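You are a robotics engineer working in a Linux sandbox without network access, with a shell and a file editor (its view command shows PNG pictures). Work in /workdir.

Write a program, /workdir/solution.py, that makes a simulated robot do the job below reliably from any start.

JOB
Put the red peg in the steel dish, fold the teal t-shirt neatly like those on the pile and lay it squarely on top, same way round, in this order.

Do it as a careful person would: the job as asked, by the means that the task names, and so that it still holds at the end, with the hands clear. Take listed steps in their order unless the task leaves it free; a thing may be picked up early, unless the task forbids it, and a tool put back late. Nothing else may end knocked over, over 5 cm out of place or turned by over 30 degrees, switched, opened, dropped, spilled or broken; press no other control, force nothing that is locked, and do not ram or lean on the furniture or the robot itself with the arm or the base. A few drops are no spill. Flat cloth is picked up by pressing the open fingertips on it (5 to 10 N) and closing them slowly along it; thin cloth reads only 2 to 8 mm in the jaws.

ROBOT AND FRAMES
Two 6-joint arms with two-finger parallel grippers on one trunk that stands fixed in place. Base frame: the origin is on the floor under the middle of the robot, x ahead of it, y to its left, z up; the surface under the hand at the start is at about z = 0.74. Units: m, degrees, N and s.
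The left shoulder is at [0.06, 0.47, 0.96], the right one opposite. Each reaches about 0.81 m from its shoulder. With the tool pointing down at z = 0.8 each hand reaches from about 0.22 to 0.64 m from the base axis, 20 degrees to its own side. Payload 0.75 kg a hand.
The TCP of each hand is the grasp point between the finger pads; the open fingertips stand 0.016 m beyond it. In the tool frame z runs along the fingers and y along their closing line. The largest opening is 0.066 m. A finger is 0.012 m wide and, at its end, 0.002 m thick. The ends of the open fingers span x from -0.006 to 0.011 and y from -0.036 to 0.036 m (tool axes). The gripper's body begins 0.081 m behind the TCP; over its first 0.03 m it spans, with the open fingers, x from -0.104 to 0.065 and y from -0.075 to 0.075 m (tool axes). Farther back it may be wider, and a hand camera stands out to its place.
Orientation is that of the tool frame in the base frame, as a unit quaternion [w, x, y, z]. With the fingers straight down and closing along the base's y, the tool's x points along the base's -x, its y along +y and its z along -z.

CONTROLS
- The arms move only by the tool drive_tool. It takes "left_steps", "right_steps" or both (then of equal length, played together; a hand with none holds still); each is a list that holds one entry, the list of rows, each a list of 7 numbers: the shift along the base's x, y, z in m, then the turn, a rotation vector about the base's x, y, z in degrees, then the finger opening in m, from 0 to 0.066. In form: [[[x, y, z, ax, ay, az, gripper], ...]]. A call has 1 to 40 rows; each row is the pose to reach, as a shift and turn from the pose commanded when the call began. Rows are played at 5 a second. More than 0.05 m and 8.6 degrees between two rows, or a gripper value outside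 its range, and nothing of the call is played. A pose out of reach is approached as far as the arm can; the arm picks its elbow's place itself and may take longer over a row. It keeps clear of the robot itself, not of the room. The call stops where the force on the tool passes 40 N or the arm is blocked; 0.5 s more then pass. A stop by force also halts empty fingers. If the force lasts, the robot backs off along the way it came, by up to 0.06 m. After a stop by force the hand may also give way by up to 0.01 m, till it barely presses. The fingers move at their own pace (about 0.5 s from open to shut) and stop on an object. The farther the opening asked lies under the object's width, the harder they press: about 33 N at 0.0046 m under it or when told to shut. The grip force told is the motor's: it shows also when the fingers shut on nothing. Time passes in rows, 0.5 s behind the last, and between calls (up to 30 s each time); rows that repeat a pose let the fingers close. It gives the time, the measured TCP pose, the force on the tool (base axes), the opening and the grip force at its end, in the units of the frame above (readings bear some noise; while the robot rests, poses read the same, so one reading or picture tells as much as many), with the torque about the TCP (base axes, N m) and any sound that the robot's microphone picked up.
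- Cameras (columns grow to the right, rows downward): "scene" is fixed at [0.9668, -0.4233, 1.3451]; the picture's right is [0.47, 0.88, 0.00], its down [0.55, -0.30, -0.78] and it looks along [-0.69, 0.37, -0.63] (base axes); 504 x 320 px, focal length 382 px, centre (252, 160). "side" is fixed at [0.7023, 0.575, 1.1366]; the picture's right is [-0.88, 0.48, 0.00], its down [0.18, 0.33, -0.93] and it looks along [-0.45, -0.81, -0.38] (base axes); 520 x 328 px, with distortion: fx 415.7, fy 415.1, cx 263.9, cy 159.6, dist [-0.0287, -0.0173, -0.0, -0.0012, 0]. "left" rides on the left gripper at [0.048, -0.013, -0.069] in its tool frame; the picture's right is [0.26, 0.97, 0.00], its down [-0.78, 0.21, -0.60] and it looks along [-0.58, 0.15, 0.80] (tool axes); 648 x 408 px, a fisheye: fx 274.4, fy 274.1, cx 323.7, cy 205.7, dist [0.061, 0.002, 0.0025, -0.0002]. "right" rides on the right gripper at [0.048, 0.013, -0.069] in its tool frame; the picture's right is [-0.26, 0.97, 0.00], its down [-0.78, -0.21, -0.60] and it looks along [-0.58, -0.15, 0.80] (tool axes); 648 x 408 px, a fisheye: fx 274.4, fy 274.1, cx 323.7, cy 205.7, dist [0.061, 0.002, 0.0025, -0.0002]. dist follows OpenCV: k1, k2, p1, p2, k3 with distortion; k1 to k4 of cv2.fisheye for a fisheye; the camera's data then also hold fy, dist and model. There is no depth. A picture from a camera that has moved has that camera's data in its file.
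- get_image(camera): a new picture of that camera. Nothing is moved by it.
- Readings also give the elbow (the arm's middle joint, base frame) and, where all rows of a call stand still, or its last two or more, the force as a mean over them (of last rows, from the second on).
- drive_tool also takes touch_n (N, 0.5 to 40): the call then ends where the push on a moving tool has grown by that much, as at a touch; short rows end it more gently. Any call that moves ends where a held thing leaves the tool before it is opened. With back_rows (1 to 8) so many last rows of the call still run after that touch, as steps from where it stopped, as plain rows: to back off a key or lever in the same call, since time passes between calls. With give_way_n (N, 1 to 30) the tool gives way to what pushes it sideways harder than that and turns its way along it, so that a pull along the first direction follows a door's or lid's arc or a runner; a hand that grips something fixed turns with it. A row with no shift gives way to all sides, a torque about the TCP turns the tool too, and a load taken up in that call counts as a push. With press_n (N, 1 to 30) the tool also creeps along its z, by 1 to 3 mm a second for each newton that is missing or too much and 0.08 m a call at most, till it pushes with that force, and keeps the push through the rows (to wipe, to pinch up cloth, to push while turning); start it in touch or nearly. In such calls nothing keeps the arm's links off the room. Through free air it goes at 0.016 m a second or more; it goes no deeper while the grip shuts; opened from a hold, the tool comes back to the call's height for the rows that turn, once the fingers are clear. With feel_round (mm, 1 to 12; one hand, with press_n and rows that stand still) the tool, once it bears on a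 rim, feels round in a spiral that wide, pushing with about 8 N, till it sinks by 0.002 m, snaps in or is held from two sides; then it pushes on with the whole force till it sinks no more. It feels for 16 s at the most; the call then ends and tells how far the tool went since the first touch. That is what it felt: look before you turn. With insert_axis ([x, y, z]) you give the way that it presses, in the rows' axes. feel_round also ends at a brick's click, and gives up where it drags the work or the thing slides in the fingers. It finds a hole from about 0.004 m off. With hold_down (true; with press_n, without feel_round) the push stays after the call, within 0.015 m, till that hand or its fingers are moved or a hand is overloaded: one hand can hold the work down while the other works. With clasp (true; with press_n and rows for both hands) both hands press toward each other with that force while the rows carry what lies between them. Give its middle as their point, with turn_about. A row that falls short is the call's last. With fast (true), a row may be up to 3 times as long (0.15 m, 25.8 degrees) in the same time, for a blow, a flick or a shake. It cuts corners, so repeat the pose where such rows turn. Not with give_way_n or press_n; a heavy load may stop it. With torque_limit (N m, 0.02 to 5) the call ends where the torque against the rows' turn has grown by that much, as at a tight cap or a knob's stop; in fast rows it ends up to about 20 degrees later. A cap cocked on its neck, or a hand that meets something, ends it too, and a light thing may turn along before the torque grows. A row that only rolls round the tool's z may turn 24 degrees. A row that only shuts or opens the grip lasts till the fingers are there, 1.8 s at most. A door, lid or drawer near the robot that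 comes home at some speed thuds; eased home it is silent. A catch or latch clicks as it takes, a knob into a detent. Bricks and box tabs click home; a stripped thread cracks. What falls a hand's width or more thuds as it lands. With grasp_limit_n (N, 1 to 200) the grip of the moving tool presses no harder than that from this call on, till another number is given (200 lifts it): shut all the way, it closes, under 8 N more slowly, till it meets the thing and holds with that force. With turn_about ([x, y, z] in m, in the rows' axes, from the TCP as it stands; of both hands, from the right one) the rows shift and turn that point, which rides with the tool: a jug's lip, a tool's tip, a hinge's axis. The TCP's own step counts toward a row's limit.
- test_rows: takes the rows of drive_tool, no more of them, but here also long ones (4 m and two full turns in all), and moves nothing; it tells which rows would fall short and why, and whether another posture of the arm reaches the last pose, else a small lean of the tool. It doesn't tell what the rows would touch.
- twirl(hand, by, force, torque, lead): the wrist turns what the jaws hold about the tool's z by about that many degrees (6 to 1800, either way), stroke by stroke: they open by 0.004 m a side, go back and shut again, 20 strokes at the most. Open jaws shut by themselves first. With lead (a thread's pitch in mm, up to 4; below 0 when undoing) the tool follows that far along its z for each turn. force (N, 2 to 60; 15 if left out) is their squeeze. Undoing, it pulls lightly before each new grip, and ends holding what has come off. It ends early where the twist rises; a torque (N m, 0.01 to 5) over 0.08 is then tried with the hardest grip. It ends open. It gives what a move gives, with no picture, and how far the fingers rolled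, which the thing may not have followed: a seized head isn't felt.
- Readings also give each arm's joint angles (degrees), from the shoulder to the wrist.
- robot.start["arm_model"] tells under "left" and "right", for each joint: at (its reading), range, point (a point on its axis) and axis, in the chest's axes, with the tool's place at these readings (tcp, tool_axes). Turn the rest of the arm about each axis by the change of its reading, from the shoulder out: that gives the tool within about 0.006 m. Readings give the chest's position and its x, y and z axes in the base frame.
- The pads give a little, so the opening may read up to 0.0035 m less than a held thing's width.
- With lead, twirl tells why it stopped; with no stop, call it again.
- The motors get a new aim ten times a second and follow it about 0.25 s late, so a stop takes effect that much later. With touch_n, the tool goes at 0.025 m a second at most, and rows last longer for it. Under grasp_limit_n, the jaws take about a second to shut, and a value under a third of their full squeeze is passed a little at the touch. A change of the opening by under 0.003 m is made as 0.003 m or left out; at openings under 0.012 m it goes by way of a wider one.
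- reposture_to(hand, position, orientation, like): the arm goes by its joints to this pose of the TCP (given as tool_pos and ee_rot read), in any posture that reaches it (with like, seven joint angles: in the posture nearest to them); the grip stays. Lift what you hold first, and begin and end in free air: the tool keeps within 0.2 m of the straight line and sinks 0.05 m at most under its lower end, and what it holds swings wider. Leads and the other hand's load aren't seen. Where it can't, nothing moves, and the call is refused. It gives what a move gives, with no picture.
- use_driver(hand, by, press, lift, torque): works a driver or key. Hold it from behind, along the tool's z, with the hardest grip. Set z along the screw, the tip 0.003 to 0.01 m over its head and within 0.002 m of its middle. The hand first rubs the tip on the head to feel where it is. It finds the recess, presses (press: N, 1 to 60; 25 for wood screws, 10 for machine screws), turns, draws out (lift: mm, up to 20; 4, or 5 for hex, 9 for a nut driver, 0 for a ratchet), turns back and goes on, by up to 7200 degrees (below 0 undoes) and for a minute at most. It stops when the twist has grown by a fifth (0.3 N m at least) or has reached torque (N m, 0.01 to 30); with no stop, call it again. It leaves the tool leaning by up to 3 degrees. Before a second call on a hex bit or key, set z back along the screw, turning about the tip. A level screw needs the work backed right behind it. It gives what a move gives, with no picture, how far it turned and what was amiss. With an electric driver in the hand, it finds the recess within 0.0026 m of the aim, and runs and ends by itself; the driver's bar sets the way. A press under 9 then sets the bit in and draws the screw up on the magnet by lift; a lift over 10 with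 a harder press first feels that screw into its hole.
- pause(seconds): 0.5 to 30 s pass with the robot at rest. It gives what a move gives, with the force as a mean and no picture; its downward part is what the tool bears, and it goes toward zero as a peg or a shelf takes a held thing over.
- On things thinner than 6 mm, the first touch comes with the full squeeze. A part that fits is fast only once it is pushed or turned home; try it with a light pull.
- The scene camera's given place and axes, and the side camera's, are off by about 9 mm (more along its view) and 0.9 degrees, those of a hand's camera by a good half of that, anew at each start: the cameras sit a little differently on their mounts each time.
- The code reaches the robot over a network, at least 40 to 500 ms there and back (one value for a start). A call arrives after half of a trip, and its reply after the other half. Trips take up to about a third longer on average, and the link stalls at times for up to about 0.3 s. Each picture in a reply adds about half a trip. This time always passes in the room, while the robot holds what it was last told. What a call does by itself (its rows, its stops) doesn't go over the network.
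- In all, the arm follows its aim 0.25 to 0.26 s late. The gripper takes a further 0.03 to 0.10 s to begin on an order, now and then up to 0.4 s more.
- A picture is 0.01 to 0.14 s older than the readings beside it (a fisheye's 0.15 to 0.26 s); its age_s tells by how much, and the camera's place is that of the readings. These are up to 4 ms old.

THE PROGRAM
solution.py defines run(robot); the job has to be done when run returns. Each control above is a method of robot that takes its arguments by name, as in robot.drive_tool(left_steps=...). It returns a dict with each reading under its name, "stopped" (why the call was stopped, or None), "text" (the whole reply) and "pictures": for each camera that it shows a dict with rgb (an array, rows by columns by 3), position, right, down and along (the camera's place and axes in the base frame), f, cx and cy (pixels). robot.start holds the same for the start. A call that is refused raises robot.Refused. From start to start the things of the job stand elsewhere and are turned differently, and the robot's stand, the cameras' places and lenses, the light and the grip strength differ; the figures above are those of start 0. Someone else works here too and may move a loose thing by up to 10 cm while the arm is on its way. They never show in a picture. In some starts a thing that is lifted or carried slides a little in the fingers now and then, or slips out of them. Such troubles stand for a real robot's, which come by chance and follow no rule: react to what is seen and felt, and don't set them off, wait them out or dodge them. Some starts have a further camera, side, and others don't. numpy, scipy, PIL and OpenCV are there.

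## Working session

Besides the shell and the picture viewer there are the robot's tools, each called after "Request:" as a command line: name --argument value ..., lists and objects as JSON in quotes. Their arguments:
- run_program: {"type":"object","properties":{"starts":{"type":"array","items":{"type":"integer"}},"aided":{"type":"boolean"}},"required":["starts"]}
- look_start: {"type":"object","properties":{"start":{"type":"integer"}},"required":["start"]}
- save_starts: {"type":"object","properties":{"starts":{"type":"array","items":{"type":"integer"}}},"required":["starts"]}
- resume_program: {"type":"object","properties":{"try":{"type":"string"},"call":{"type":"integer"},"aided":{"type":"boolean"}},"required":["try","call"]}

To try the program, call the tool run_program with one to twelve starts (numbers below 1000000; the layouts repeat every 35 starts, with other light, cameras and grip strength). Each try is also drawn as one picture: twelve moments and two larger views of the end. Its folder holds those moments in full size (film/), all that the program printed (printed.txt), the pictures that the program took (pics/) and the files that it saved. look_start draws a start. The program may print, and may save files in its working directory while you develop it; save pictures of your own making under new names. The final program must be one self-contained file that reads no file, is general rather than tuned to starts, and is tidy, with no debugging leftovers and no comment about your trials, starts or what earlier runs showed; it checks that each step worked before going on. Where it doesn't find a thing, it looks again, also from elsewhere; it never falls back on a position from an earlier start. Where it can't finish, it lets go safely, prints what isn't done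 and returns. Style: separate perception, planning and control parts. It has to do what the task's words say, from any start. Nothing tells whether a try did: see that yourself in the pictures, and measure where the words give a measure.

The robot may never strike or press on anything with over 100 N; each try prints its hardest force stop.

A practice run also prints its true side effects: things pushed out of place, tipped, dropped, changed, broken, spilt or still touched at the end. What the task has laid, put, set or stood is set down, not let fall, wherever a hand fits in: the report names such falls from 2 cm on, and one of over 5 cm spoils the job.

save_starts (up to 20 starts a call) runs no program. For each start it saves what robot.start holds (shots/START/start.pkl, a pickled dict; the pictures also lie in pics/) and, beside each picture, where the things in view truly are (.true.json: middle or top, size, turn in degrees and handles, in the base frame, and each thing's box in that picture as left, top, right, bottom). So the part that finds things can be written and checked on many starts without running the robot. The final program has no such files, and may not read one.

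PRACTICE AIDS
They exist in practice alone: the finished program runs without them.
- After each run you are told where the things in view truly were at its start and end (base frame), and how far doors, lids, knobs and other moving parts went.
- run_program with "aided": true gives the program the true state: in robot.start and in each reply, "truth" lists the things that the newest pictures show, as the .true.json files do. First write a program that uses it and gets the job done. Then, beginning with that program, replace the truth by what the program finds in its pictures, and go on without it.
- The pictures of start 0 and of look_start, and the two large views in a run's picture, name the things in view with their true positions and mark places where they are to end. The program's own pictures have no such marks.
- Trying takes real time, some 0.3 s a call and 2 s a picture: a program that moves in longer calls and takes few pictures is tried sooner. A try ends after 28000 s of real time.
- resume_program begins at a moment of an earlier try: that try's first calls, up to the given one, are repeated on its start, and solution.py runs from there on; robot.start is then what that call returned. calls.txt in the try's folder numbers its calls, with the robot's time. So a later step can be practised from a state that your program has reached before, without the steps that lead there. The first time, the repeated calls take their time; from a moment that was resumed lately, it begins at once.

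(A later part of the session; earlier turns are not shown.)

View /workdir/viz/m2.png

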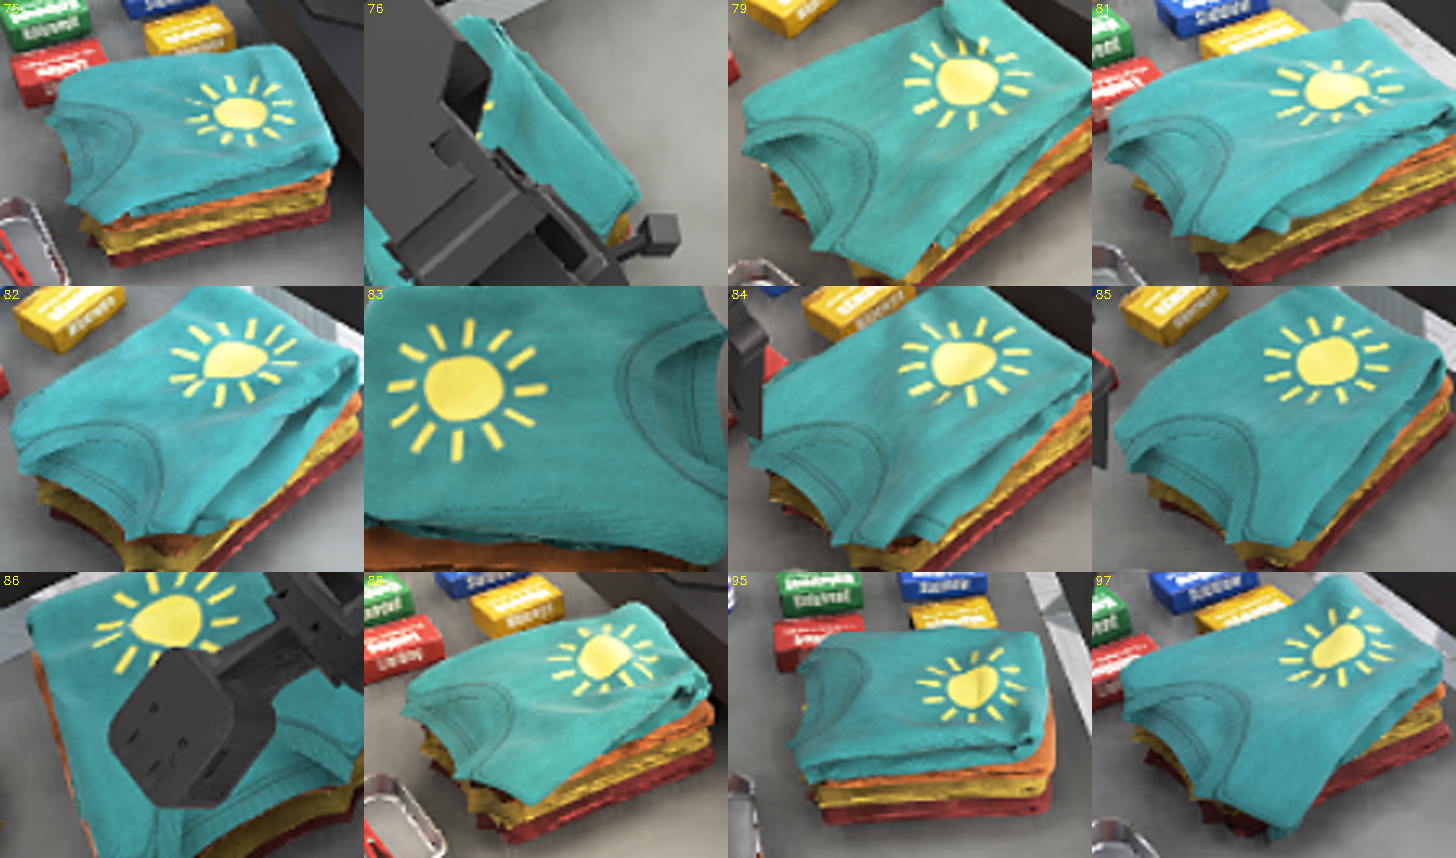

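View /workdir/viz/m1.png

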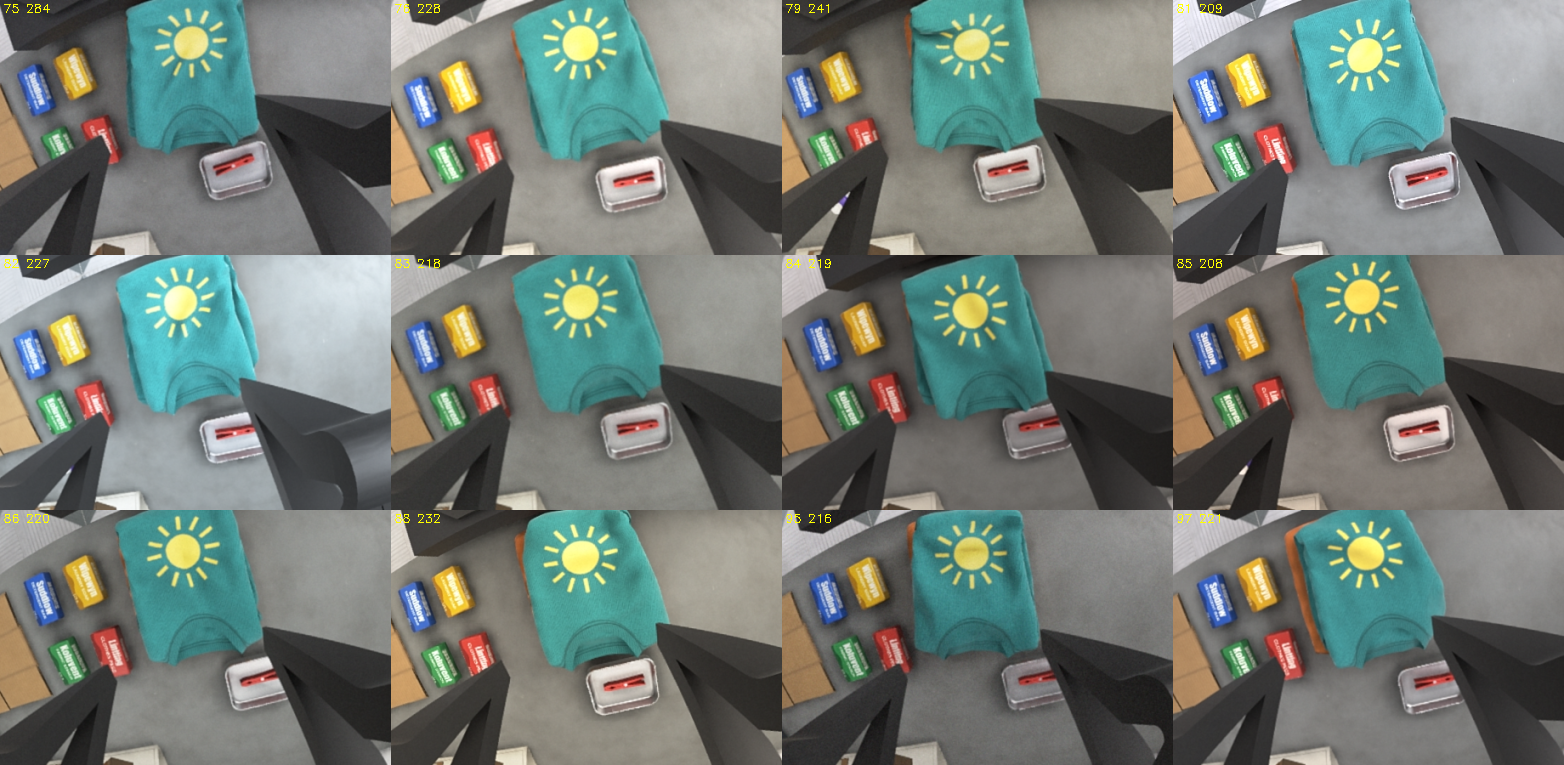

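```bash
cd /workdir && wc -l src/* solution.py && cat tools/final.sh
```

```text
   167 src/00_head.py
   370 src/10_see.py
   150 src/11_things.py
   343 src/20_plan.py
   193 src/30_ctl.py
   481 src/40_job.py
  1657 solution.py
  3361 total
#!/bin/bash
cd /workdir; cat src/[0-4]*.py | grep -v '#DEV' > solution.py
```

```bash
cd /workdir && cat src/40_job.py
```

```text
# ======================================================================================
# The job
# ======================================================================================

# Views of the whole table: for each hand a spot, a height, a yaw and a tilt.
SURVEY = ((((0.32, 0.20), 0.27, 0, 0), ((0.30, -0.15), 0.27, 0, 0)),
          (((0.50, 0.22), 0.20, 0, 12), ((0.48, -0.14), 0.20, 20, 15)),
          (((0.50, 0.27), 0.16, -80, 20), ((0.45, -0.10), 0.18, 80, 25)),
          (((0.30, 0.30), 0.17, -60, 10), ((0.31, -0.05), 0.17, 60, 15)))
# Spots and yaws from which the right hand looks over its side of the table.
LOOKOUTS = (((0.33, -0.38), 80), ((0.40, -0.33), 0), ((0.36, -0.46), -20), ((0.36, -0.22), -70),
            ((0.50, -0.36), -80), ((0.45, -0.15), 30))
# Where the shirt is brought for each fold, so that both hands reach its edge and the fold's far side.
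FOR_LEFT_FOLD = Frame((0.47, -0.10), 84)
FOR_RIGHT_FOLD = Frame((0.32, -0.11), 90)
FOR_WAIST_FOLD = Frame((0.379, -0.08), 54)
# Where the middles of the folded shirt and of the pile must be for both hands to reach both.
FOR_LIFTING = Frame((0.32, 0.115), 150)
FOR_LAYING = (0.325, -0.155)


class Job:
    def __init__(self, robot):
        self.rig = Rig(robot)
        self.shirt = self.pile = self.peg = self.dish = None
        self.to_do = {"peg": "put the red peg in the steel dish", "fold": "fold the teal t-shirt",
                      "lay": "lay the t-shirt squarely on the pile"}

    def do(self):
        self.get_bearings()
        self.put_peg_in_dish()
        del self.to_do["peg"]
        self.fold_shirt()
        del self.to_do["fold"]
        self.turn_bundle()
        self.look_at_pile()
        home = self.pile.shirt.middle
        self.to_do["pile"] = "put the pile back in its place"
        try:
            self.fetch_pile()
            self.lay_on_pile()
        finally:
            self.rig.let_go()
            self.return_pile(home)
        self.check_peg()

    # ---- Looking round ----

    def get_bearings(self):
        """Find the shirt, the hands' errors, the pile, the dish and the peg."""
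        rig = self.rig
        tag('cal')  #DEV
        views = [rig.view(hand, rig.robot.start) for hand in HANDS]
        for higher in (0.0, 0.03, 0.06):
            for poses in SURVEY:
                views += rig.look({hand: raised(hand_pose(*pose), higher) for hand, pose in zip(HANDS, poses)})
            for hand in HANDS:
                rig[hand].eye.mount = find_mount([view for view in views if view.eye is rig[hand].eye])
            self.shirt, quality = calibrate(views, [rig[hand].eye for hand in HANDS])
            show(self.shirt, quality)  #DEV
            if quality > 0.7:
                break
            views = []
        else:
            raise GiveUp("the teal t-shirt is not seen lying spread out")
        tag('side')  #DEV
        views = [view for view in views if view.eye is rig["right"].eye]
        for lookouts in zip(LOOKOUTS[::2], LOOKOUTS[1::2]):
            views = [rig.look({"right": look_pose("right", spot, yaw, 0.32)})[0] for spot, yaw in lookouts] + views
            self.pile = find_pile(views[:4], self.shirt.scale)
            if self.pile:
                break
            views = []
        else:
            raise GiveUp("the pile is not seen")
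        self.dish = find_dish(views) or self.look_for("steel dish", find_dish)
        self.peg = self.see_peg(views) or self.look_for("red peg", self.see_peg)
        report(self)  #DEV

    def look_for(self, name, find, near=None, yaw=-80):
        """Look from one place after another, first round a spot if one is given, till a thing is found."""
        looks = [] if near is None else [(near, yaw, 0.22, near), (near, wrap(yaw + 90, 180), 0.3, near)]
        for spot, yaw, height, around in looks + [(spot, yaw, 0.3, None) for spot, yaw in LOOKOUTS]:
            opening = 0.0 if self.rig.holds("right") else OPEN
            found = find(self.rig.look({"right": look_pose("right", spot, yaw, height, opening)}), around)
            if found:
                return found
        raise GiveUp(f"the {name} is not seen")

    # ---- The peg ----

    def see_peg(self, views, near=None):
        return find_peg(views, self.pile, near)

    def put_peg_in_dish(self):
        for _ in range(6):
            held_at = self.pick_peg()
            if held_at is not None:
                self.set_peg_down(held_at)
            if self.peg_is_in_dish(self.peg.origin if held_at is None else self.dish.origin):
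                return
        raise GiveUp("the peg does not stay in the fingers or in the dish")

    def pick_peg(self):
        """Close in on the peg and lift it; gives the height at which it was gripped, or None."""
        rig = self.rig
        tag('peg')  #DEV
        yaw = wrap(self.peg.angle - 20, 180) + 20
        for height in (0.12, 0.05, 0.05, 0.05):
            views = rig.look({"right": raised(reaching_pose("right", self.peg.origin, 0.003, tool_axes(yaw), OPEN), height)})
            peg = self.see_peg(views, self.peg.origin)
            if peg is None or height < 0.1 and np.linalg.norm(peg.origin - self.peg.origin) > 0.04:
                rig.rise(["right"], 0.15 - height)
                return None
            shift, self.peg = np.linalg.norm(peg.origin - self.peg.origin), peg
            yaw += wrap(peg.angle - yaw, 180)
            if height < 0.1 and shift < 0.015:
                break
        grip = reaching_pose("right", self.peg.origin, 0.003, tool_axes(yaw), 0.04)
        rig.move({"right": raised(grip, 0.025)})
        if rig.move({"right": grip}, step=0.01, trust=0.0):
            rig.move({"right": [grip._replace(opening=0.0)] * 3}, trust=0.0)
        held_at = rig["right"].tip[2] - TABLE
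        rig.rise(["right"], 0.10, None if rig.holds("right", 0.006) else 0.04)
        return held_at if rig.holds("right", 0.006) else None

    def set_peg_down(self, held_at):
        rig = self.rig
        tag('dish')  #DEV
        self.dish = self.look_for("steel dish", find_dish, self.dish.origin, wrap(self.dish.angle + 45, 180) - 45)
        report(self)  #DEV
        down = reaching_pose("right", self.dish.origin, held_at + 0.006, tool_axes(wrap(self.dish.angle + 45, 180) - 45))
        rig.go({"right": raised(down, 0.07)})
        if rig.holds("right"):
            rig.move({"right": down}, step=0.012, trust=0.0)
            rig.move({"right": [rig["right"].aim._replace(opening=0.028)] * 3}, trust=0.0)
            rig.rise(["right"], 0.07)

    def peg_is_in_dish(self, near):
        tag('peg check')  #DEV
        self.peg = self.look_for("red peg", self.see_peg, near)
        if np.linalg.norm(self.peg.origin - self.dish.origin) > 0.15:
            return False
        self.dish = find_dish([self.rig.view("right")], near) or self.look_for("steel dish", find_dish, self.dish.origin)
        report(self)  #DEV
        return lies_in(self.peg, self.dish)

    def check_peg(self):
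        self.to_do["peg"] = "put the red peg in the steel dish"
        if not self.peg_is_in_dish(self.dish.origin):
            self.put_peg_in_dish()
        del self.to_do["peg"]

    # ---- Handling the shirt ----

    def find_shirt(self, swing=0.0, least=0.45):
        """Look at the shirt and fit its outline anew; it may be turned by up to swing from what is expected."""
        shirt = self.shirt
        first, last = shirt.outline[:, 0].min(), shirt.outline[:, 0].max()
        if "waist" in shirt.folds:
            spots = {"left": (shirt.middle.origin + [0.0, 0.04], -20), "right": (shirt.middle.origin + [0.0, -0.2], 0)}
        else:
            spots = {"left": (shirt.frame(last - 0.11, 0.015), shirt.frame.angle - 90),
                     "right": (shirt.frame(first + 0.025, 0.015), shirt.frame.angle - 90)}
        for spots, slack in ((spots, 14), ({"left": ((0.40, 0.22), 0), "right": ((0.36, -0.10), 0)}, 26),
                             ({"left": ((0.34, 0.14), -50), "right": ((0.44, -0.18), 50)}, 38)):
            height = 0.25 if "waist" in shirt.folds else 0.3
            views = self.rig.look({hand: look_pose(hand, spot, yaw, height) for hand, (spot, yaw) in spots.items()})
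            self.shirt, quality = search(views, shirt, np.arange(min(swing, 0) - slack, max(swing, 0) + slack, 3))
            show(self.shirt, quality)  #DEV
            if quality > least:
                return
        raise GiveUp("the t-shirt does not lie as it should")

    def slide(self, goal, spots, yaws, splay=0.0):
        """Press the fingertips on two spots of the shirt, slide it to another frame and look where it has got to."""
        rig, swing = self.rig, wrap(self.shirt.frame.angle - goal.angle)
        paths = slide_paths(self.shirt.frame, goal, {hand: np.array(spot) for hand, spot in spots.items()}, yaws,
                            0.006 + 8 * self.shirt.thickness ** 2, splay)
        rig.go({hand: raised(path[0], 0.1) for hand, path in paths.items()})
        rig.press_along(paths, 6)
        rig.rise(HANDS, 0.06)
        self.shirt = self.shirt.but(goal)
        if "waist" in self.shirt.folds:
            self.shirt = self.shirt.folded(self.pile.shirt.width, self.pile.shirt.folded_length)
        tag(('rot', 'slid', 'strip', 'turned')[len(self.shirt.folds)])  #DEV
        self.find_shirt(swing, 0.4)

    def bring(self, goal, spots, yaws, tolerance):
        """Slide the shirt till both its ends are where the goal has them; yaws are those at the goal."""
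        ends = np.array([(0, 0), (self.shirt.length, 0)])
        for _ in range(4):
            if np.linalg.norm(self.shirt.frame.place(ends) - goal.place(ends), axis=1).max() < tolerance:
                return
            tag('slide%d' % (1 + len(self.shirt.folds)))  #DEV
            swing = wrap(self.shirt.frame.angle - goal.angle)
            self.slide(goal, spots, {hand: yaw + swing for hand, yaw in yaws.items()})
        raise GiveUp("the t-shirt does not slide within reach")

    def pinch(self, pinches, least):
        """Pinch the shirt's edge so that the cloth reads least or more; gives the grips, or None with the hands open."""
        rig, shirt, hands = self.rig, self.shirt, list(pinches)
        grips, frames = {}, dict.fromkeys(hands, shirt.frame)
        name = TAG[0]  #DEV
        for deeper, share in ((0.0, 1.0), (0.006, 0.75), (0.012, 0.4)):
            tag(name + ' hover')  #DEV
            guesses = {hand: EdgeGrip(hand, frames[hand], pinches[hand], deeper) for hand in hands}
            views = rig.look({hand: grip.at_edge(0.045 + shirt.thickness)._replace(opening=OPEN)
                              for hand, grip in guesses.items()})
            fits = {hand: align([view], shirt, pinches[hand].point, 0.015, 0.003) for hand, view in zip(hands, views)}
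            for hand, (seen, quality) in fits.items(): log('  local', hand, ((seen.frame(*pinches[hand].point) - shirt.frame(*pinches[hand].point)) * 1000).round(), round(quality, 2))  #DEV
            if min(quality for _, quality in fits.values()) < 0.2:
                break
            frames.update({hand: seen.frame for hand, (seen, _) in fits.items()})
            grips.update({hand: EdgeGrip(hand, frames[hand], pinches[hand], deeper) for hand in hands})
            rig.move({hand: grips[hand].at_edge(0.02 + shirt.thickness) for hand in hands})
            rig.press_along({hand: [grips[hand].at_edge(0.006 + shirt.thickness / 5, shut) for shut in np.linspace(0, 1, 9)]
                             for hand in hands}, 7)
            tag(name + ' pinch'); [rig.view(hand) for hand in hands]  #DEV
            hands = [hand for hand in hands if not rig.holds(hand, least * share)]
            if not hands:
                return grips
            log('  MISSED', hands)  #DEV
            self.open_and_rise(hands)
        self.open_and_rise(HANDS)
        return None

    def open_and_rise(self, hands):
        self.rig.move({hand: [self.rig[hand].aim._replace(opening=0.022)] * 3 for hand in hands})
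        self.rig.rise(hands, 0.05)

    def lift(self, paths, earlier=None, **options):
        """Take pinched cloth along paths. If it slips from a hand, lay it back the way it came, let go and give False."""
        rig = self.rig
        if rig.follow(paths, holding=True, **options):
            return True
        log('  SLIPPED')  #DEV
        last = rig.progress(paths)
        ways = {hand: (earlier[hand] if earlier else []) + path[:last + 1] for hand, path in paths.items()}
        rig.follow({hand: [raised(pose, 0.01) for pose in way[::-1]] for hand, way in ways.items()}, step=0.03)
        self.open_and_rise(HANDS)
        return False

    def release(self, direction, opening):
        self.rig.follow({hand: release_path(hand, self.rig[hand].aim, direction, opening) for hand in HANDS})

    # ---- Folding ----

    def fold_shirt(self):
        """Fold the shirt, which lies on its face: both sides over the back, then the hem up to the collar."""
        for fold in (self.fold_left, self.fold_right, self.fold_waist):
            for _ in range(4):
                done = fold()
                tag(('rot', 'near', 'far', 'half')[len(self.shirt.folds)])  #DEV
                self.find_shirt()
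                if done:
                    break
            else:
                raise GiveUp("the cloth does not stay in the fingers")

    def fold_left(self):
        self.bring(FOR_LEFT_FOLD, {"left": (0.35, 0.06), "right": (0.06, -0.07)}, {"left": 46, "right": 86}, 0.08)
        tag('near')  #DEV
        return self.fold_side("left")

    def fold_right(self):
        self.bring(FOR_RIGHT_FOLD, {"left": (0.39, -0.03), "right": (0.05, -0.025)}, {"left": -16, "right": 54}, 0.03)
        tag('far')  #DEV
        return self.fold_side("right")

    def fold_side(self, name):
        fold = SideFold(self.shirt, name, self.pile.shirt.width)
        grips = self.pinch(fold.pinches, 0.002)
        if not grips:
            return False
        paths = fold.over(grips)
        if not self.lift(part(paths, 0, 6), step=0.03, trust=0.9):
            return False
        self.rig.follow(part(paths, 6), step=0.03)
        self.release(fold.direction, 0.014)
        self.shirt = fold.result
        return True

    def fold_waist(self):
        rig, size = self.rig, (self.pile.shirt.width, self.pile.shirt.folded_length)
        self.shirt = self.shirt.centred()
        self.bring(FOR_WAIST_FOLD, {"left": (0.415, 0.0), "right": (0.04, 0.0)}, {"left": -36, "right": 44}, 0.05)
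        tag('half')  #DEV
        shirt = self.shirt = self.shirt.centred()
        fold = WaistFold(shirt, size[1])
        rig.go(fold.approach)
        grips = self.pinch(fold.pinches, 0.002)
        if not grips:
            return False
        paths = fold.up(grips)
        if not self.lift(part(paths, 0, 5), step=0.03):
            return False
        rig.follow(part(paths, 5), step=0.03, trust=0.9)
        tag('half lifted'); scene(rig)  #DEV
        frame = find_drawn([rig.view(hand) for hand in HANDS], shirt, fold.HEIGHT)
        rig.trace(fold.over(grips, frame), 9, step=0.03)
        tag('half landed'); scene(rig); [rig.view(hand) for hand in HANDS]; log('  LAND', [frame.local(rig[hand].tip).round(3) for hand in HANDS], 'slant', [round(np.degrees(np.arcsin(rig[hand].pose.axes[:2, 2] @ frame.along))) for hand in HANDS])  #DEV
        self.release(frame.along, 0.016)
        rig.go({"left": hand_pose((0.38, 0.22), 0.25, -160), "right": hand_pose((0.42, -0.15), 0.25, -36)})
        self.shirt = Garment(frame, shirt.scale).folded(*size)
        return True

    def turn_bundle(self):
        """Slide the folded shirt round till its fold faces away from the robot."""
        for _ in range(6):
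            middle = self.shirt.middle
            angle, shift = wrap(FOR_LIFTING.angle - middle.angle), FOR_LIFTING.origin - middle.origin
            log('  middle', middle.origin.round(3))  #DEV
            if abs(angle) < 14 and np.linalg.norm(shift) < 0.025:
                return
            tag('slide4')  #DEV
            share = 1 / np.ceil(abs(angle) / 66 + 1e-6)
            direction = 85 - angle * share / 2
            spots = spots_abreast(self.shirt, direction)
            goal = Frame(middle.origin + share * shift, middle.angle + share * angle)
            self.slide(goal.moved(*-np.mean(list(spots.values()), 0)), spots, dict.fromkeys(HANDS, direction - 90), 14)
        raise GiveUp("the folded t-shirt does not slide within reach")

    # ---- The pile ----

    def look_at_pile(self):
        tag('end' if self.pile.covered else 'pile')  #DEV
        self.rig.go({"left": look_pose("left", (0.34, 0.24), -60, 0.25)})
        middle = self.pile.shirt.middle.origin
        for spot, yaw in (((middle + [0.03, 0], 0), (middle + [0.03, -0.03], 60)) + LOOKOUTS):
            found = find_pile(self.rig.look({"right": look_pose("right", spot, yaw, 0.32)}), self.shirt.scale, self.pile)
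            if found:
                self.pile = found
                report(self)  #DEV
                return
        raise GiveUp("the pile is not seen")

    def push_pile(self, hand, goal, tilts):
        """Push the pile sideways by its lowest shirt."""
        rig = self.rig
        for room in (0.0, 0.02, 0.04):
            approach, path = push_path(self.pile, goal, tilts, room)
            rig.go({hand: raised(approach, 0.12)})
            if not rig.move({hand: raised(approach, 0.025)}, step=0.03):
                continue
            if not rig.move({hand: approach}, step=0.012, trust=0.0):
                # Something low stands close behind the pile: slant down between the two.
                rig.move({hand: drawn_back(path[0], -0.004)}, step=0.008, trust=0.0)
                path = path[1:]
            short = rig[hand].pose.tcp[2] - approach.tcp[2]
            if short < 0.012:
                # Where the fingers have met the table, the path is raised so that they do not scrape.
                rig.skim(hand, path, np.clip(short + (0.002 if rig[hand].force[2] > 12 else 0), 0, 0.005))
                rig.move({hand: drawn_back(rig[hand].aim, 0.01)})
                self.pile = self.pile.at(goal)
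                break
        rig.rise([hand], 0.13)

    def fetch_pile(self):
        """Bring the pile to where the left hand reaches it too."""
        goal = Frame(FOR_LAYING, self.pile.shirt.middle.angle)
        for _ in range(3):
            tag('push')  #DEV
            self.push_pile("right", goal, (20, 25))
            self.look_at_pile()
            if self.pile.shirt.middle.origin[1] > goal.origin[1] - 0.02:
                return
        raise GiveUp("the pile does not slide within reach")

    def return_pile(self, home):
        """Push the pile back, with the left hand till the right one gets behind it, and no nearer than that one reaches."""
        home = Frame(np.maximum(home.origin, [0.305, -np.inf]), home.angle)
        if not self.pile.covered:
            self.look_at_pile()
        for _ in range(4):
            middle = self.pile.shirt.middle
            if np.linalg.norm((middle.origin - home.origin) / [0.04, 0.022]) < 1:
                del self.to_do["pile"]
                return
            tag('return')  #DEV
            if middle.origin[1] > -0.19:
                share = (-0.21 - middle.origin[1]) / (home.origin[1] - middle.origin[1])
                self.rig.go({"right": look_pose("right", middle.origin + [0.03, -0.1])})
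                self.push_pile("left", Frame(middle.origin + share * (home.origin - middle.origin), middle.angle), (38, 38))
                self.rig.go({"left": look_pose("left", (0.34, 0.24), -60, 0.25)})
            self.push_pile("right", home, (27, 36) if middle.origin[1] > home.origin[1] else (20, 25))
            self.look_at_pile()
            rig = self.rig; tag('endside'); rig.look({"right": hand_pose(home.origin + [0.03, 0.22], 0.14, 90, -15)}); scene(rig); [log('  FINAL', t) for t in rig.shown.get('truth', []) if 'shirt' in t['name']]  #DEV
        raise GiveUp("the pile does not slide back")

    def lay_on_pile(self):
        for _ in range(3):
            if self.carry_over():
                break
            self.find_shirt(least=0.35)
            self.turn_bundle()
        else:
            raise GiveUp("the folded t-shirt does not stay in the fingers")
        bare, self.pile = self.pile, Pile(self.pile.shirt, self.pile.top + 0.015, covered=True)
        if self.square_up(bare):
            del self.to_do["lay"]

    def square_up(self, pile):
        """Stroke the collar to its place, lower each time that it stays behind; tells whether the shirt lies well."""
        rig, middle = self.rig, pile.shirt.middle
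        rig.go({"left": look_pose("left", middle.origin + [0.03, 0.3], 30, 0.2)})
        height, before = 0.012, None
        for strokes_left in range(4, -1, -1):
            tag('on pile')  #DEV
            views = [rig.look({"right": look_pose("right", middle.origin + [0.02, 0], yaw, 0.32)})[0] for yaw in (70, 0)]
            nape = find_collar(views, pile)
            log('  NAPE', nape is not None and (nape * 1e3).round(), 'height', height); state(self); [log('  END', t) for t in rig.shown.get('truth', []) if 'shirt' in t['name']]  #DEV
            if nape is None:
                return False
            forward, aside = collar_miss(pile, nape)
            if not strokes_left or forward < 0.011 and abs(aside) < 0.013:
                break
            if before is not None and np.linalg.norm(nape - before) < 0.007:
                height -= 0.003
            path, before = stroke_path(pile, nape, height), nape
            tag('stroke')  #DEV
            rig.go({"right": raised(path[0], 0.06)})
            rig.move({"right": raised(path[0], 0.025)})
            if rig.move({"right": path[0]}, step=0.01, trust=0.0):
                rig.move({"right": path}, trust=0.0)
            rig.rise(["right"], 0.06)
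        return max(misfit(views, pile), abs(aside)) < 0.025

    def carry_over(self):
        """Take the folded shirt from the table to the pile; gives False, with the shirt on the table, if that fails."""
        rig = self.rig
        tag('bundle')  #DEV
        views = rig.look({"left": look_pose("left", self.shirt.middle.origin + [0.02, 0.05], -60, 0.25),
                          "right": look_pose("right", self.pile.shirt.middle.origin + [0.03, -0.03], 60, 0.3)})
        shirt, quality = align(views[:1], self.shirt, slack=0.006)
        show(shirt, quality)  #DEV
        if quality < 0.35:
            return False
        self.shirt = shirt
        laying = Laying(shirt, self.pile)
        rig.go(laying.approach)
        grips = self.pinch(laying.pinches, 0.004)
        if not grips:
            return False
        laying.take(grips, {hand: rig[hand].tip for hand in HANDS})
        log('  grips', [shirt.frame.local(rig[hand].tip).round(3) for hand in HANDS], 'aside', round(shirt.frame.local(laying.centre)[1] - laying.middle, 3), 'length', round(laying.length, 3))  #DEV
        if not self.lift(laying.up(), step=0.03, trust=0.9):
            return False
        tag('hanging'); scene(rig); [rig.view(hand) for hand in HANDS]  #DEV
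        if not self.lift(laying.across(), laying.up(), step=0.02, trust=0.9):
            return False
        miss = self.draw_onto_pile(laying)
        if abs(miss) > 0.011 and all(map(rig.holds, HANDS)):
            laying.steer(miss)
            rig.follow(laying.back_up(), step=0.03, trust=0.9)
            self.draw_onto_pile(laying)
        self.release(-laying.goal.along, 0.024)
        return True

    def draw_onto_pile(self, laying):
        """Lay the hanging shirt down without letting go; gives how far to the right its collar's end is seen to lie."""
        rig = self.rig
        for margin in (0.045, 0.02):
            rig.follow(laying.lowered(margin), step=0.015, trust=0.9)
        tag('over'); scene(rig)  #DEV
        rig.trace(laying.down(), 7, step=0.02)
        tag('laying'); scene(rig); rig.view('left')  #DEV
        out = overhang(rig.view("right"), self.pile)
        log('  OVERHANG', out and round(out, 3), 'skew', round(laying.skew, 1))  #DEV
        return 0.0 if out is None else out + 0.002


def run(robot):
    job = Job(robot)
    try:
        job.do()
    except (GiveUp, robot.Refused, ValueError) as reason:
        print(f"Stopped: {reason}.")
        with suppress(robot.Refused):
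            job.rig.let_go()
    print("Not done: " + "; ".join(job.to_do.values()) + "." if job.to_do else "Done.")
```

```bash
cd /workdir && cat src/20_plan.py
```

```text
# ======================================================================================
# Planning
# ======================================================================================

SHOULDERS = {"left": np.array([0.06, 0.47, 0.96]), "right": np.array([0.06, -0.47, 0.96])}
# The arm's links, its elbow's lowest place from the shoulder (out, up) and the front edge of the base (x, z).
FOREARM, STRETCH, HAND_LENGTH = 0.299, 0.58, 0.194
LOW_ELBOW = (0.284, 0.115)
BASE_EDGE = (0.168, 0.905)
COLUMN_ROOM = 0.175
GRIPPER_BODY = np.array([(x, side * y, z) for x, y in ((-0.104, 0.04), (-0.03, 0.075), (0.065, 0.075))
                         for side in (-1, 1) for z in (-0.081, -0.111)])


def overreach(hand, pose):
    """By how far a pose lies beyond the arm's easy reach."""
    wrist = pose.tcp - HAND_LENGTH * pose.axes[:, 2] - SHOULDERS[hand]
    drop = max(LOW_ELBOW[1] - wrist[2] + 0.012, 0)
    return max(np.linalg.norm(wrist) - STRETCH, np.hypot(np.hypot(*wrist[:2]) - LOW_ELBOW[0], drop) - FOREARM)


def meets_base(pose):
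    corners = pose.tcp + GRIPPER_BODY @ pose.axes.T
    wrist = pose.tcp - HAND_LENGTH * pose.axes[:, 2]
    return (((corners[:, 0] < BASE_EDGE[0]) & (corners[:, 2] < BASE_EDGE[1])).any()
            or min(np.hypot(*(wrist - shoulder)[:2]) for shoulder in SHOULDERS.values()) < COLUMN_ROOM)


def tip_pose(spot, height, axes, opening):
    """The pose with the fingertips over a spot and the lowest of them so high above the table."""
    rise = 0.005 * abs(axes[2, 0]) + opening / 2 * abs(axes[2, 1])
    return Pose(np.r_[spot, TABLE + height + rise] - axes @ FINGERTIP, axes, opening)


def tool_axes(yaw, tilt=0.0, lean=0.0):
    """Fingers down, with the camera facing yaw; tilt swings them that way and lean to the left of it."""
    return Rotation.from_euler("ZYX", [yaw, -tilt, lean], degrees=True).as_matrix() @ np.diag([-1.0, 1.0, -1.0])


def hand_pose(spot, height, yaw, tilt=0.0, lean=0.0, opening=OPEN):
    return tip_pose(spot, height, tool_axes(yaw, tilt, lean), opening)


def reaching_pose(hand, spot, height, axes, opening=0.0):
    """Like tip_pose, but slanted as far as is needed to reach the spot or to keep off the base.

    Where more slant would take the gripper's body down to the table, it stays short of the spot.
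    """
    away = heading(bearing(spot - SHOULDERS[hand][:2]))
    pose = tip_pose(spot, height, axes, opening)
    for _ in range(70):
        if overreach(hand, pose) > 0 and pose.tcp[2] + (GRIPPER_BODY @ pose.axes[2]).min() < TABLE + 0.045:
            spot = spot - 0.002 * away
        elif overreach(hand, pose) > 0:
            axes = turn([away[1], -away[0], 0]) @ axes
        elif meets_base(pose):
            axes = turn([0, 1, 0]) @ axes
        else:
            break
        pose = tip_pose(spot, height, axes, opening)
    return pose


def look_pose(hand, spot, yaw=0.0, height=0.3, opening=OPEN):
    """A pose from which the hand's camera shows the surroundings of a spot."""
    spot = np.array(spot) - 0.05 * height * heading(yaw)
    while overreach(hand, hand_pose(spot, height, yaw, -8)) > 0:
        spot = spot - 0.005 * heading(bearing(spot - SHOULDERS[hand][:2]))
    while meets_base(hand_pose(spot, height, yaw, -8)):
        spot = spot + [0.005, 0]
    return hand_pose(spot, height, yaw, -8, opening=opening)


def wrist_roll(hand, pose):
    """The last joint's angle for a pose with the fingers about straight down."""
    wrist = pose.tcp - HAND_LENGTH * pose.axes[:, 2] - SHOULDERS[hand]
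    return wrap(bearing(-pose.axes[:, 0]) - bearing(wrist))


def free_path(hand, start, end):
    """A way through free air on which the wrist does not roll past its stop, and a moment's rest."""
    half = blend(start, end, 0.5)
    if abs(wrap(wrist_roll(hand, half) - (wrist_roll(hand, start) + wrist_roll(hand, end)) / 2)) > 90:
        half = half._replace(axes=half.axes @ turn([0, 0, 180]))
    return [half, end, end, end]


def against_drift(hand, path):
    """A path offset for how a pressing hand drifts outward, creeps along its fingers and lags by friction."""
    tips = np.array([pose.tcp[:2] for pose in path])
    steps = np.diff(tips, axis=0, prepend=tips[:1])
    offsets = []
    for pose, tip, step in zip(path, tips, steps):
        reach = tip - SHOULDERS[hand][:2]
        offsets.append(0.004 * step / (np.linalg.norm(step) + 0.0005) - 0.016 * reach
                       - 0.065 * (reach @ reach) * pose.axes[:2, 2])
    return [pose._replace(tcp=pose.tcp + np.r_[offset, 0]) for pose, offset in zip(path, offsets)]


def slide_paths(start, end, spots, yaws, height, splay=0.0):
    """Paths of fingertips that press on cloth and take it from one frame to another."""
    pivot = np.mean(list(spots.values()), 0)
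    angle = wrap(end.angle - start.angle)
    shift = start.local(end(*pivot)) - pivot
    shares = np.linspace(0, 1, 1 + int(max(2, np.linalg.norm(shift) / 0.02, abs(angle) / 5.5)))
    frames = [start.moved(*shift * share, angle * share, pivot) for share in shares]
    return {hand: [reaching_pose(hand, frame(*(spot + 0.02 * share * (spot - pivot))), height,
                                 tool_axes(yaws[hand] + angle * share, 0, -SIDE[hand] * splay))
                   for frame, share in zip(frames, shares)]
            for hand, spot in spots.items()}


def spots_abreast(shirt, direction):
    """Two spots well inside a folded shirt, in line with a direction on the table."""
    line = heading(direction - shirt.frame.angle)
    room = np.array([shirt.folded_length / 2 - 0.036, shirt.width / 2 - 0.03])
    arm = line * min(room / (np.abs(line) + 1e-6))
    return {hand: shirt.frame.local(shirt.middle.origin) + SIDE[hand] * arm for hand in HANDS}


def push_path(pile, goal, tilts, room):
    """Where the open fingers come down beside a pile, and their path that takes it sideways to a goal."""
    start = pile.shirt.middle
    side = np.sign(start.local(goal.origin)[1])
    contact = -side * (pile.shirt.width / 2 + 0.010)
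    shares = np.linspace(0, 1, 2 + int(np.linalg.norm(goal.origin - start.origin) / 0.016))
    frames = [start.moved(*start.local(goal.origin) * share, wrap(goal.angle - start.angle) * share) for share in shares]
    # The fingertips stay close to the table, or they ride up the lowest shirt's rounded edge.
    path = [hand_pose(frame(0, contact), 0.0, frame.angle + 90 * side, np.interp(i, (0, 5), tilts))
            for i, frame in enumerate(frames)]
    return drawn_back(path[0], 0.01 + room), path


def drawn_back(pose, distance):
    """A pose moved level, away from where its camera faces."""
    return pose._replace(tcp=pose.tcp + distance * np.r_[heading(bearing(pose.axes[:, 0])), 0])


def arch(start, end, rise, heights):
    """Points on half an ellipse from one spot to another."""
    angles = np.linspace(0, np.pi, 13)[1:]
    shares = (1 - np.cos(angles)) / 2
    lift = rise * np.linalg.norm(end - start) / 2 * np.sin(angles)
    return np.c_[start + shares[:, None] * (end - start), np.interp(shares, (0, 1), heights) + lift]


def descent(start, end, heights, sag):
    """Points from over one spot down to another, on a quarter ellipse or, with a sag of 1, on its chord."""
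    shares = np.linspace(0, 1, 11)
    forward = np.sin(shares * np.pi / 2) * (1 - sag) + shares * sag
    down = (1 - np.cos(shares * np.pi / 2)) * (1 - sag) + shares * sag
    return np.c_[start + forward[:, None] * (end - start), np.interp(down, (0, 1), heights)]


def release_path(hand, pose, direction, opening, comb=0.03):
    """Open a little, comb the cloth's edge flat along a direction and rise."""
    tip = pose.tcp + pose.axes @ FINGERTIP
    height = tip[2] - TABLE - 0.005 * abs(pose.axes[2, 0])
    path = [pose]
    for share, up in [(0, 0)] * 3 + [(1 / 3, 0), (2 / 3, 0), (1, 0), (1, 0.025), (1, 0.045)]:
        path.append(reaching_pose(hand, tip[:2] + share * comb * direction, height + up, path[-1].axes, opening))
    return path[1:] + [raised(path[1], 0.06)]


def collar_miss(pile, nape):
    """How far the nape of the shirt on the pile is from its place."""
    return np.array([pile.shirt.folded_length / 2 - 0.005, 0]) - nape


def stroke_path(pile, nape, height):
    """A light stroke of the open fingertips below the collar, which draws it to its place on the pile."""
    middle, start = pile.shirt.middle, nape * [1, 0.8] - [0.05, 0]
    # The cloth follows the fingers only in part, and is drawn on, not pushed into creases.
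    shift = np.clip(1.3 * collar_miss(pile, nape) - [0.005, 0], (-0.012, -0.045), (0.03, 0.045))
    return [reaching_pose("right", spot, pile.top - TABLE + height, tool_axes(middle.angle), 0.05)
            for spot in middle.place(np.linspace(start, start + shift, 6))]


def part(paths, first, last=None):
    return {hand: path[first:last] for hand, path in paths.items()}


# A pinch in the shirt's frame: a point of the edge, the angle that leads inward from it, whether the
# camera faces to the left (1) or the right (-1) of that, how much cloth is taken, the hand's tilt and
# lean, and how far outside the edge the outer finger comes down.
Pinch = namedtuple("Pinch", "point inward facing bite tilt lean sweep", defaults=(0.0, 0.0, 0.015))


class EdgeGrip:
    """A pinch across the cloth's edge: one finger pins the cloth, the other sweeps the edge against it."""

    def __init__(self, hand, frame, pinch, deeper):
        self.hand, self.frame, self.inward, self.facing = hand, frame, frame.angle + pinch.inward, pinch.facing
        self.tilt, self.lean, self.opening = pinch.tilt, pinch.lean, min(pinch.bite + deeper + pinch.sweep, OPEN)
        self.spot = frame(*pinch.point) + (pinch.bite + deeper) * heading(self.inward)
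        while 0 <= self.tilt < 24 and overreach(hand, self.at_edge(0.0)) > 0:
            self.tilt += 1

    def axes(self, tilt, lean, twist=0.0):
        """A positive lean points the fingers inward."""
        return tool_axes(self.inward + twist + 90 * self.facing, tilt, -self.facing * lean)

    def at_edge(self, height, shut=0.0):
        opening = self.opening * (1 - shut)
        return tip_pose(self.spot - opening / 2 * heading(self.inward), height, self.axes(self.tilt, self.lean), opening)

    def carry(self, points, leans, twists=0.0, tilts=None):
        """Poses through points (x, y, height); each angle is one value or changes evenly between two."""
        pairs = (self.tilt if tilts is None else tilts, leans, twists)
        angles = (np.linspace(*np.broadcast_to(pair, 2), len(points)) for pair in pairs)
        return [reaching_pose(self.hand, point[:2], point[2], self.axes(*angle))
                for point, *angle in zip(np.array(points), *angles)]


class SideFold:
    """The turning over of one side of the shirt, by its sleeve and its hem."""

    # The strip is kept narrower than the pile, as it spreads when it hangs; more so at the hem, which is to lie hidden.
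    INSET = (0.019, 0.008)
    # The cloth is mirrored so far outside the fold, at the hem and at the shoulder, as the bend takes up cloth.
    ALLOWANCE = {"left": (0.021, 0.013), "right": (0.005, 0.013)}
    BITE = 0.036

    def __init__(self, shirt, name, width):
        side, halves = SIDE[name], width / 2 - np.array(self.INSET)
        at_hem, at_shoulder = side * (halves + self.ALLOWANCE[name])
        self.crease = Frame((0, at_hem), bearing([shirt.length, at_shoulder - at_hem]))
        self.pinches = {"left": Pinch(np.array([0.30, side * 0.237]) * shirt.scale, -side * 90, -side, self.BITE),
                        "right": Pinch((0.025, side * 0.167 * shirt.scale), -side * 90, side, self.BITE)}
        self.direction = -side * shirt.frame.across
        self.result = shirt.but(**{name: side * halves})

    def over(self, grips):
        paths = {}
        for hand, grip in grips.items():
            end = grip.frame(*self.crease(*self.crease.local(grip.frame.local(grip.spot)) * [1, -1]))
            paths[hand] = grip.carry(arch(grip.spot, end, 0.7, (0.008, 0.018)),
                                     (0, -15), (0, 2 * self.crease.angle), (grip.tilt, 0))
        return paths


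class WaistFold:
    """The lifting of the strip's hem, which draws the collar within reach, and its way over the collar."""

    BITE, SPREAD, HEIGHT, PULL = 0.033, 0.009, 0.29, 0.105

    def __init__(self, shirt, length):
        self.shirt, self.fold = shirt, shirt.length - length
        frame, left, right = shirt.frame, shirt.folds["left"][0] - 0.02, shirt.folds["right"][0] + 0.02
        tilt = -np.interp(left - right, (0.08, 0.144), (28, 13))
        self.approach = {"left": hand_pose(frame(0.03, left), 0.17, frame.angle + 90, tilt),
                         "right": reaching_pose("right", frame(-0.01, -0.18), 0.15, tool_axes(frame.angle - 90, tilt), OPEN)}
        self.pinches = {"left": Pinch((0.0, left - 0.002), 6, 1, self.BITE + 0.007, tilt, 5),
                        "right": Pinch((0.0, right), 0, -1, self.BITE, tilt, 5)}

    def _taut(self, grip):
        return grip.spot + SIDE[grip.hand] * self.SPREAD * self.shirt.frame.across

    def _top(self, grip):
        return self._taut(grip) - self.PULL * self.shirt.frame.along

    def up(self, grips):
        return {hand: grip.carry(descent(self._top(grip), self._taut(grip), (self.HEIGHT, 0.014), 0.0)[::-1], (grip.lean, 0))
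                for hand, grip in grips.items()}

    def over(self, grips, frame):
        """The cloth, now lying in a frame, is let down till it hangs from the fold, then swung over without slack."""
        half = np.linalg.norm(self._taut(grips["left"]) - self._taut(grips["right"])) / 2
        twist, radius, paths = wrap(frame.angle - self.shirt.frame.angle), self.fold - self.BITE, {}
        for hand, grip in grips.items():
            t = SIDE[hand] * half - 0.008
            swing = descent(frame(self.fold - 0.015, t), frame(self.fold + radius - 0.044, t), (radius, 0.028), 0.25)
            points = np.r_[np.linspace(np.r_[self._top(grip), self.HEIGHT], swing[0], 4)[:-1], swing]
            paths[hand] = grip.carry(points, (0, -10), (0, twist + (8 if hand == "left" else 0)))
        return paths


class Laying:
    """The lifting of the folded shirt by its fold till it hangs, and its way onto the pile with the other face up.

    The hanging end is let down in front of the pile and drawn over its edge. A skew (degrees) of the
    line between the hands steers that end sideways.
    """

    BITE, APART, LEAN, ROLL = 0.04, 0.052, -10, -2.5
    TILTS = {"left": -32, "right": 22}
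    FIRST_SKEW = -1.0

    def __init__(self, shirt, pile):
        self.shirt, self.goal, self.inward = shirt, pile.shirt.middle, shirt.frame.angle
        self.twist = wrap(self.goal.angle + 180 - self.inward)
        self.length, self.level = shirt.folded_length - self.BITE, pile.top - TABLE + 0.008
        self.high, self.dip = self.level + self.length + 0.055, self.level + self.length - 0.035
        self.middle = np.interp(np.mean(shirt.folds["waist"]) + 0.05, (0, shirt.length),
                                (shirt.folds["left"] + shirt.folds["right"]) / 2)
        self.pinches, self.approach = {}, {}
        for hand, tilt in self.TILTS.items():
            t = self.middle - SIDE[hand] * self.APART
            point = (np.interp(t, (-0.1, 0.1), shirt.folds["waist"]), t)
            self.pinches[hand] = Pinch(point, 0, -1, self.BITE, tilt, sweep=0.02)
            self.approach[hand] = hand_pose(shirt.frame(*point), 0.17, self.inward - 90, tilt)
        self.skew = self.FIRST_SKEW
        self.grips = self.centre = self.half = self.apex = self.start = self.end = None

    def take(self, grips, tips):
        """Plan on from the grips and from where the fingertips have come to be."""
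        self.grips, self.centre = grips, (tips["left"] + tips["right"])[:2] / 2
        self.half = np.linalg.norm(tips["left"][:2] - self.centre) + 0.005
        self.apex = self.centre + 0.05 * self.shirt.frame.along
        aside = self.middle - self.shirt.frame.local(self.centre)[1]
        self.end = self.goal(self.BITE - self.shirt.folded_length / 2 - 0.004, aside / 2)
        self.start = self.end + (self.length + 0.03) * self.goal.along

    def _carry(self, points, leans, twists, rolls=0.0):
        """Paths that take the middle between the hands through points; a positive roll lifts the left hand."""
        turns, slopes = (np.linspace(*np.broadcast_to(pair, 2), len(points)) for pair in (twists, rolls))
        arms = self.half * np.c_[heading(self.inward - 90 + turns).T, np.radians(slopes)]
        return {hand: grip.carry(points + SIDE[hand] * arms, leans, twists) for hand, grip in self.grips.items()}

    def up(self):
        return self._carry(descent(self.apex, self.centre, (self.high, 0.015), 0.7)[::-1], (0, self.LEAN / 2), 0)

    def across(self):
        return self._carry(lifted(np.linspace(self.apex, self.start, 9), self.high),
                           (self.LEAN / 2, self.LEAN), (0, self.twist), (0, self.skew + self.ROLL))

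    def lowered(self, margin):
        return self._carry(lifted(np.array([self.start] * 2), self.dip + margin),
                           self.LEAN, self.twist, self.skew + self.ROLL)

    def down(self):
        return self._carry(descent(self.start, self.end, (self.dip, self.level + 0.025), 0.3),
                           (self.LEAN, 0), (self.twist, self.twist + self.skew), (self.skew + self.ROLL, 0))

    def back_up(self):
        return self._carry(descent(self.start, self.end, (self.high, self.level + 0.03), 0.0)[::-1],
                           (0, self.LEAN), self.twist, (0, self.skew + self.ROLL))

    def steer(self, miss):
        """Make up for how far the collar's end has come to lie to the right."""
        self.skew = np.clip(self.skew + 330 * miss, -12, 12)
```

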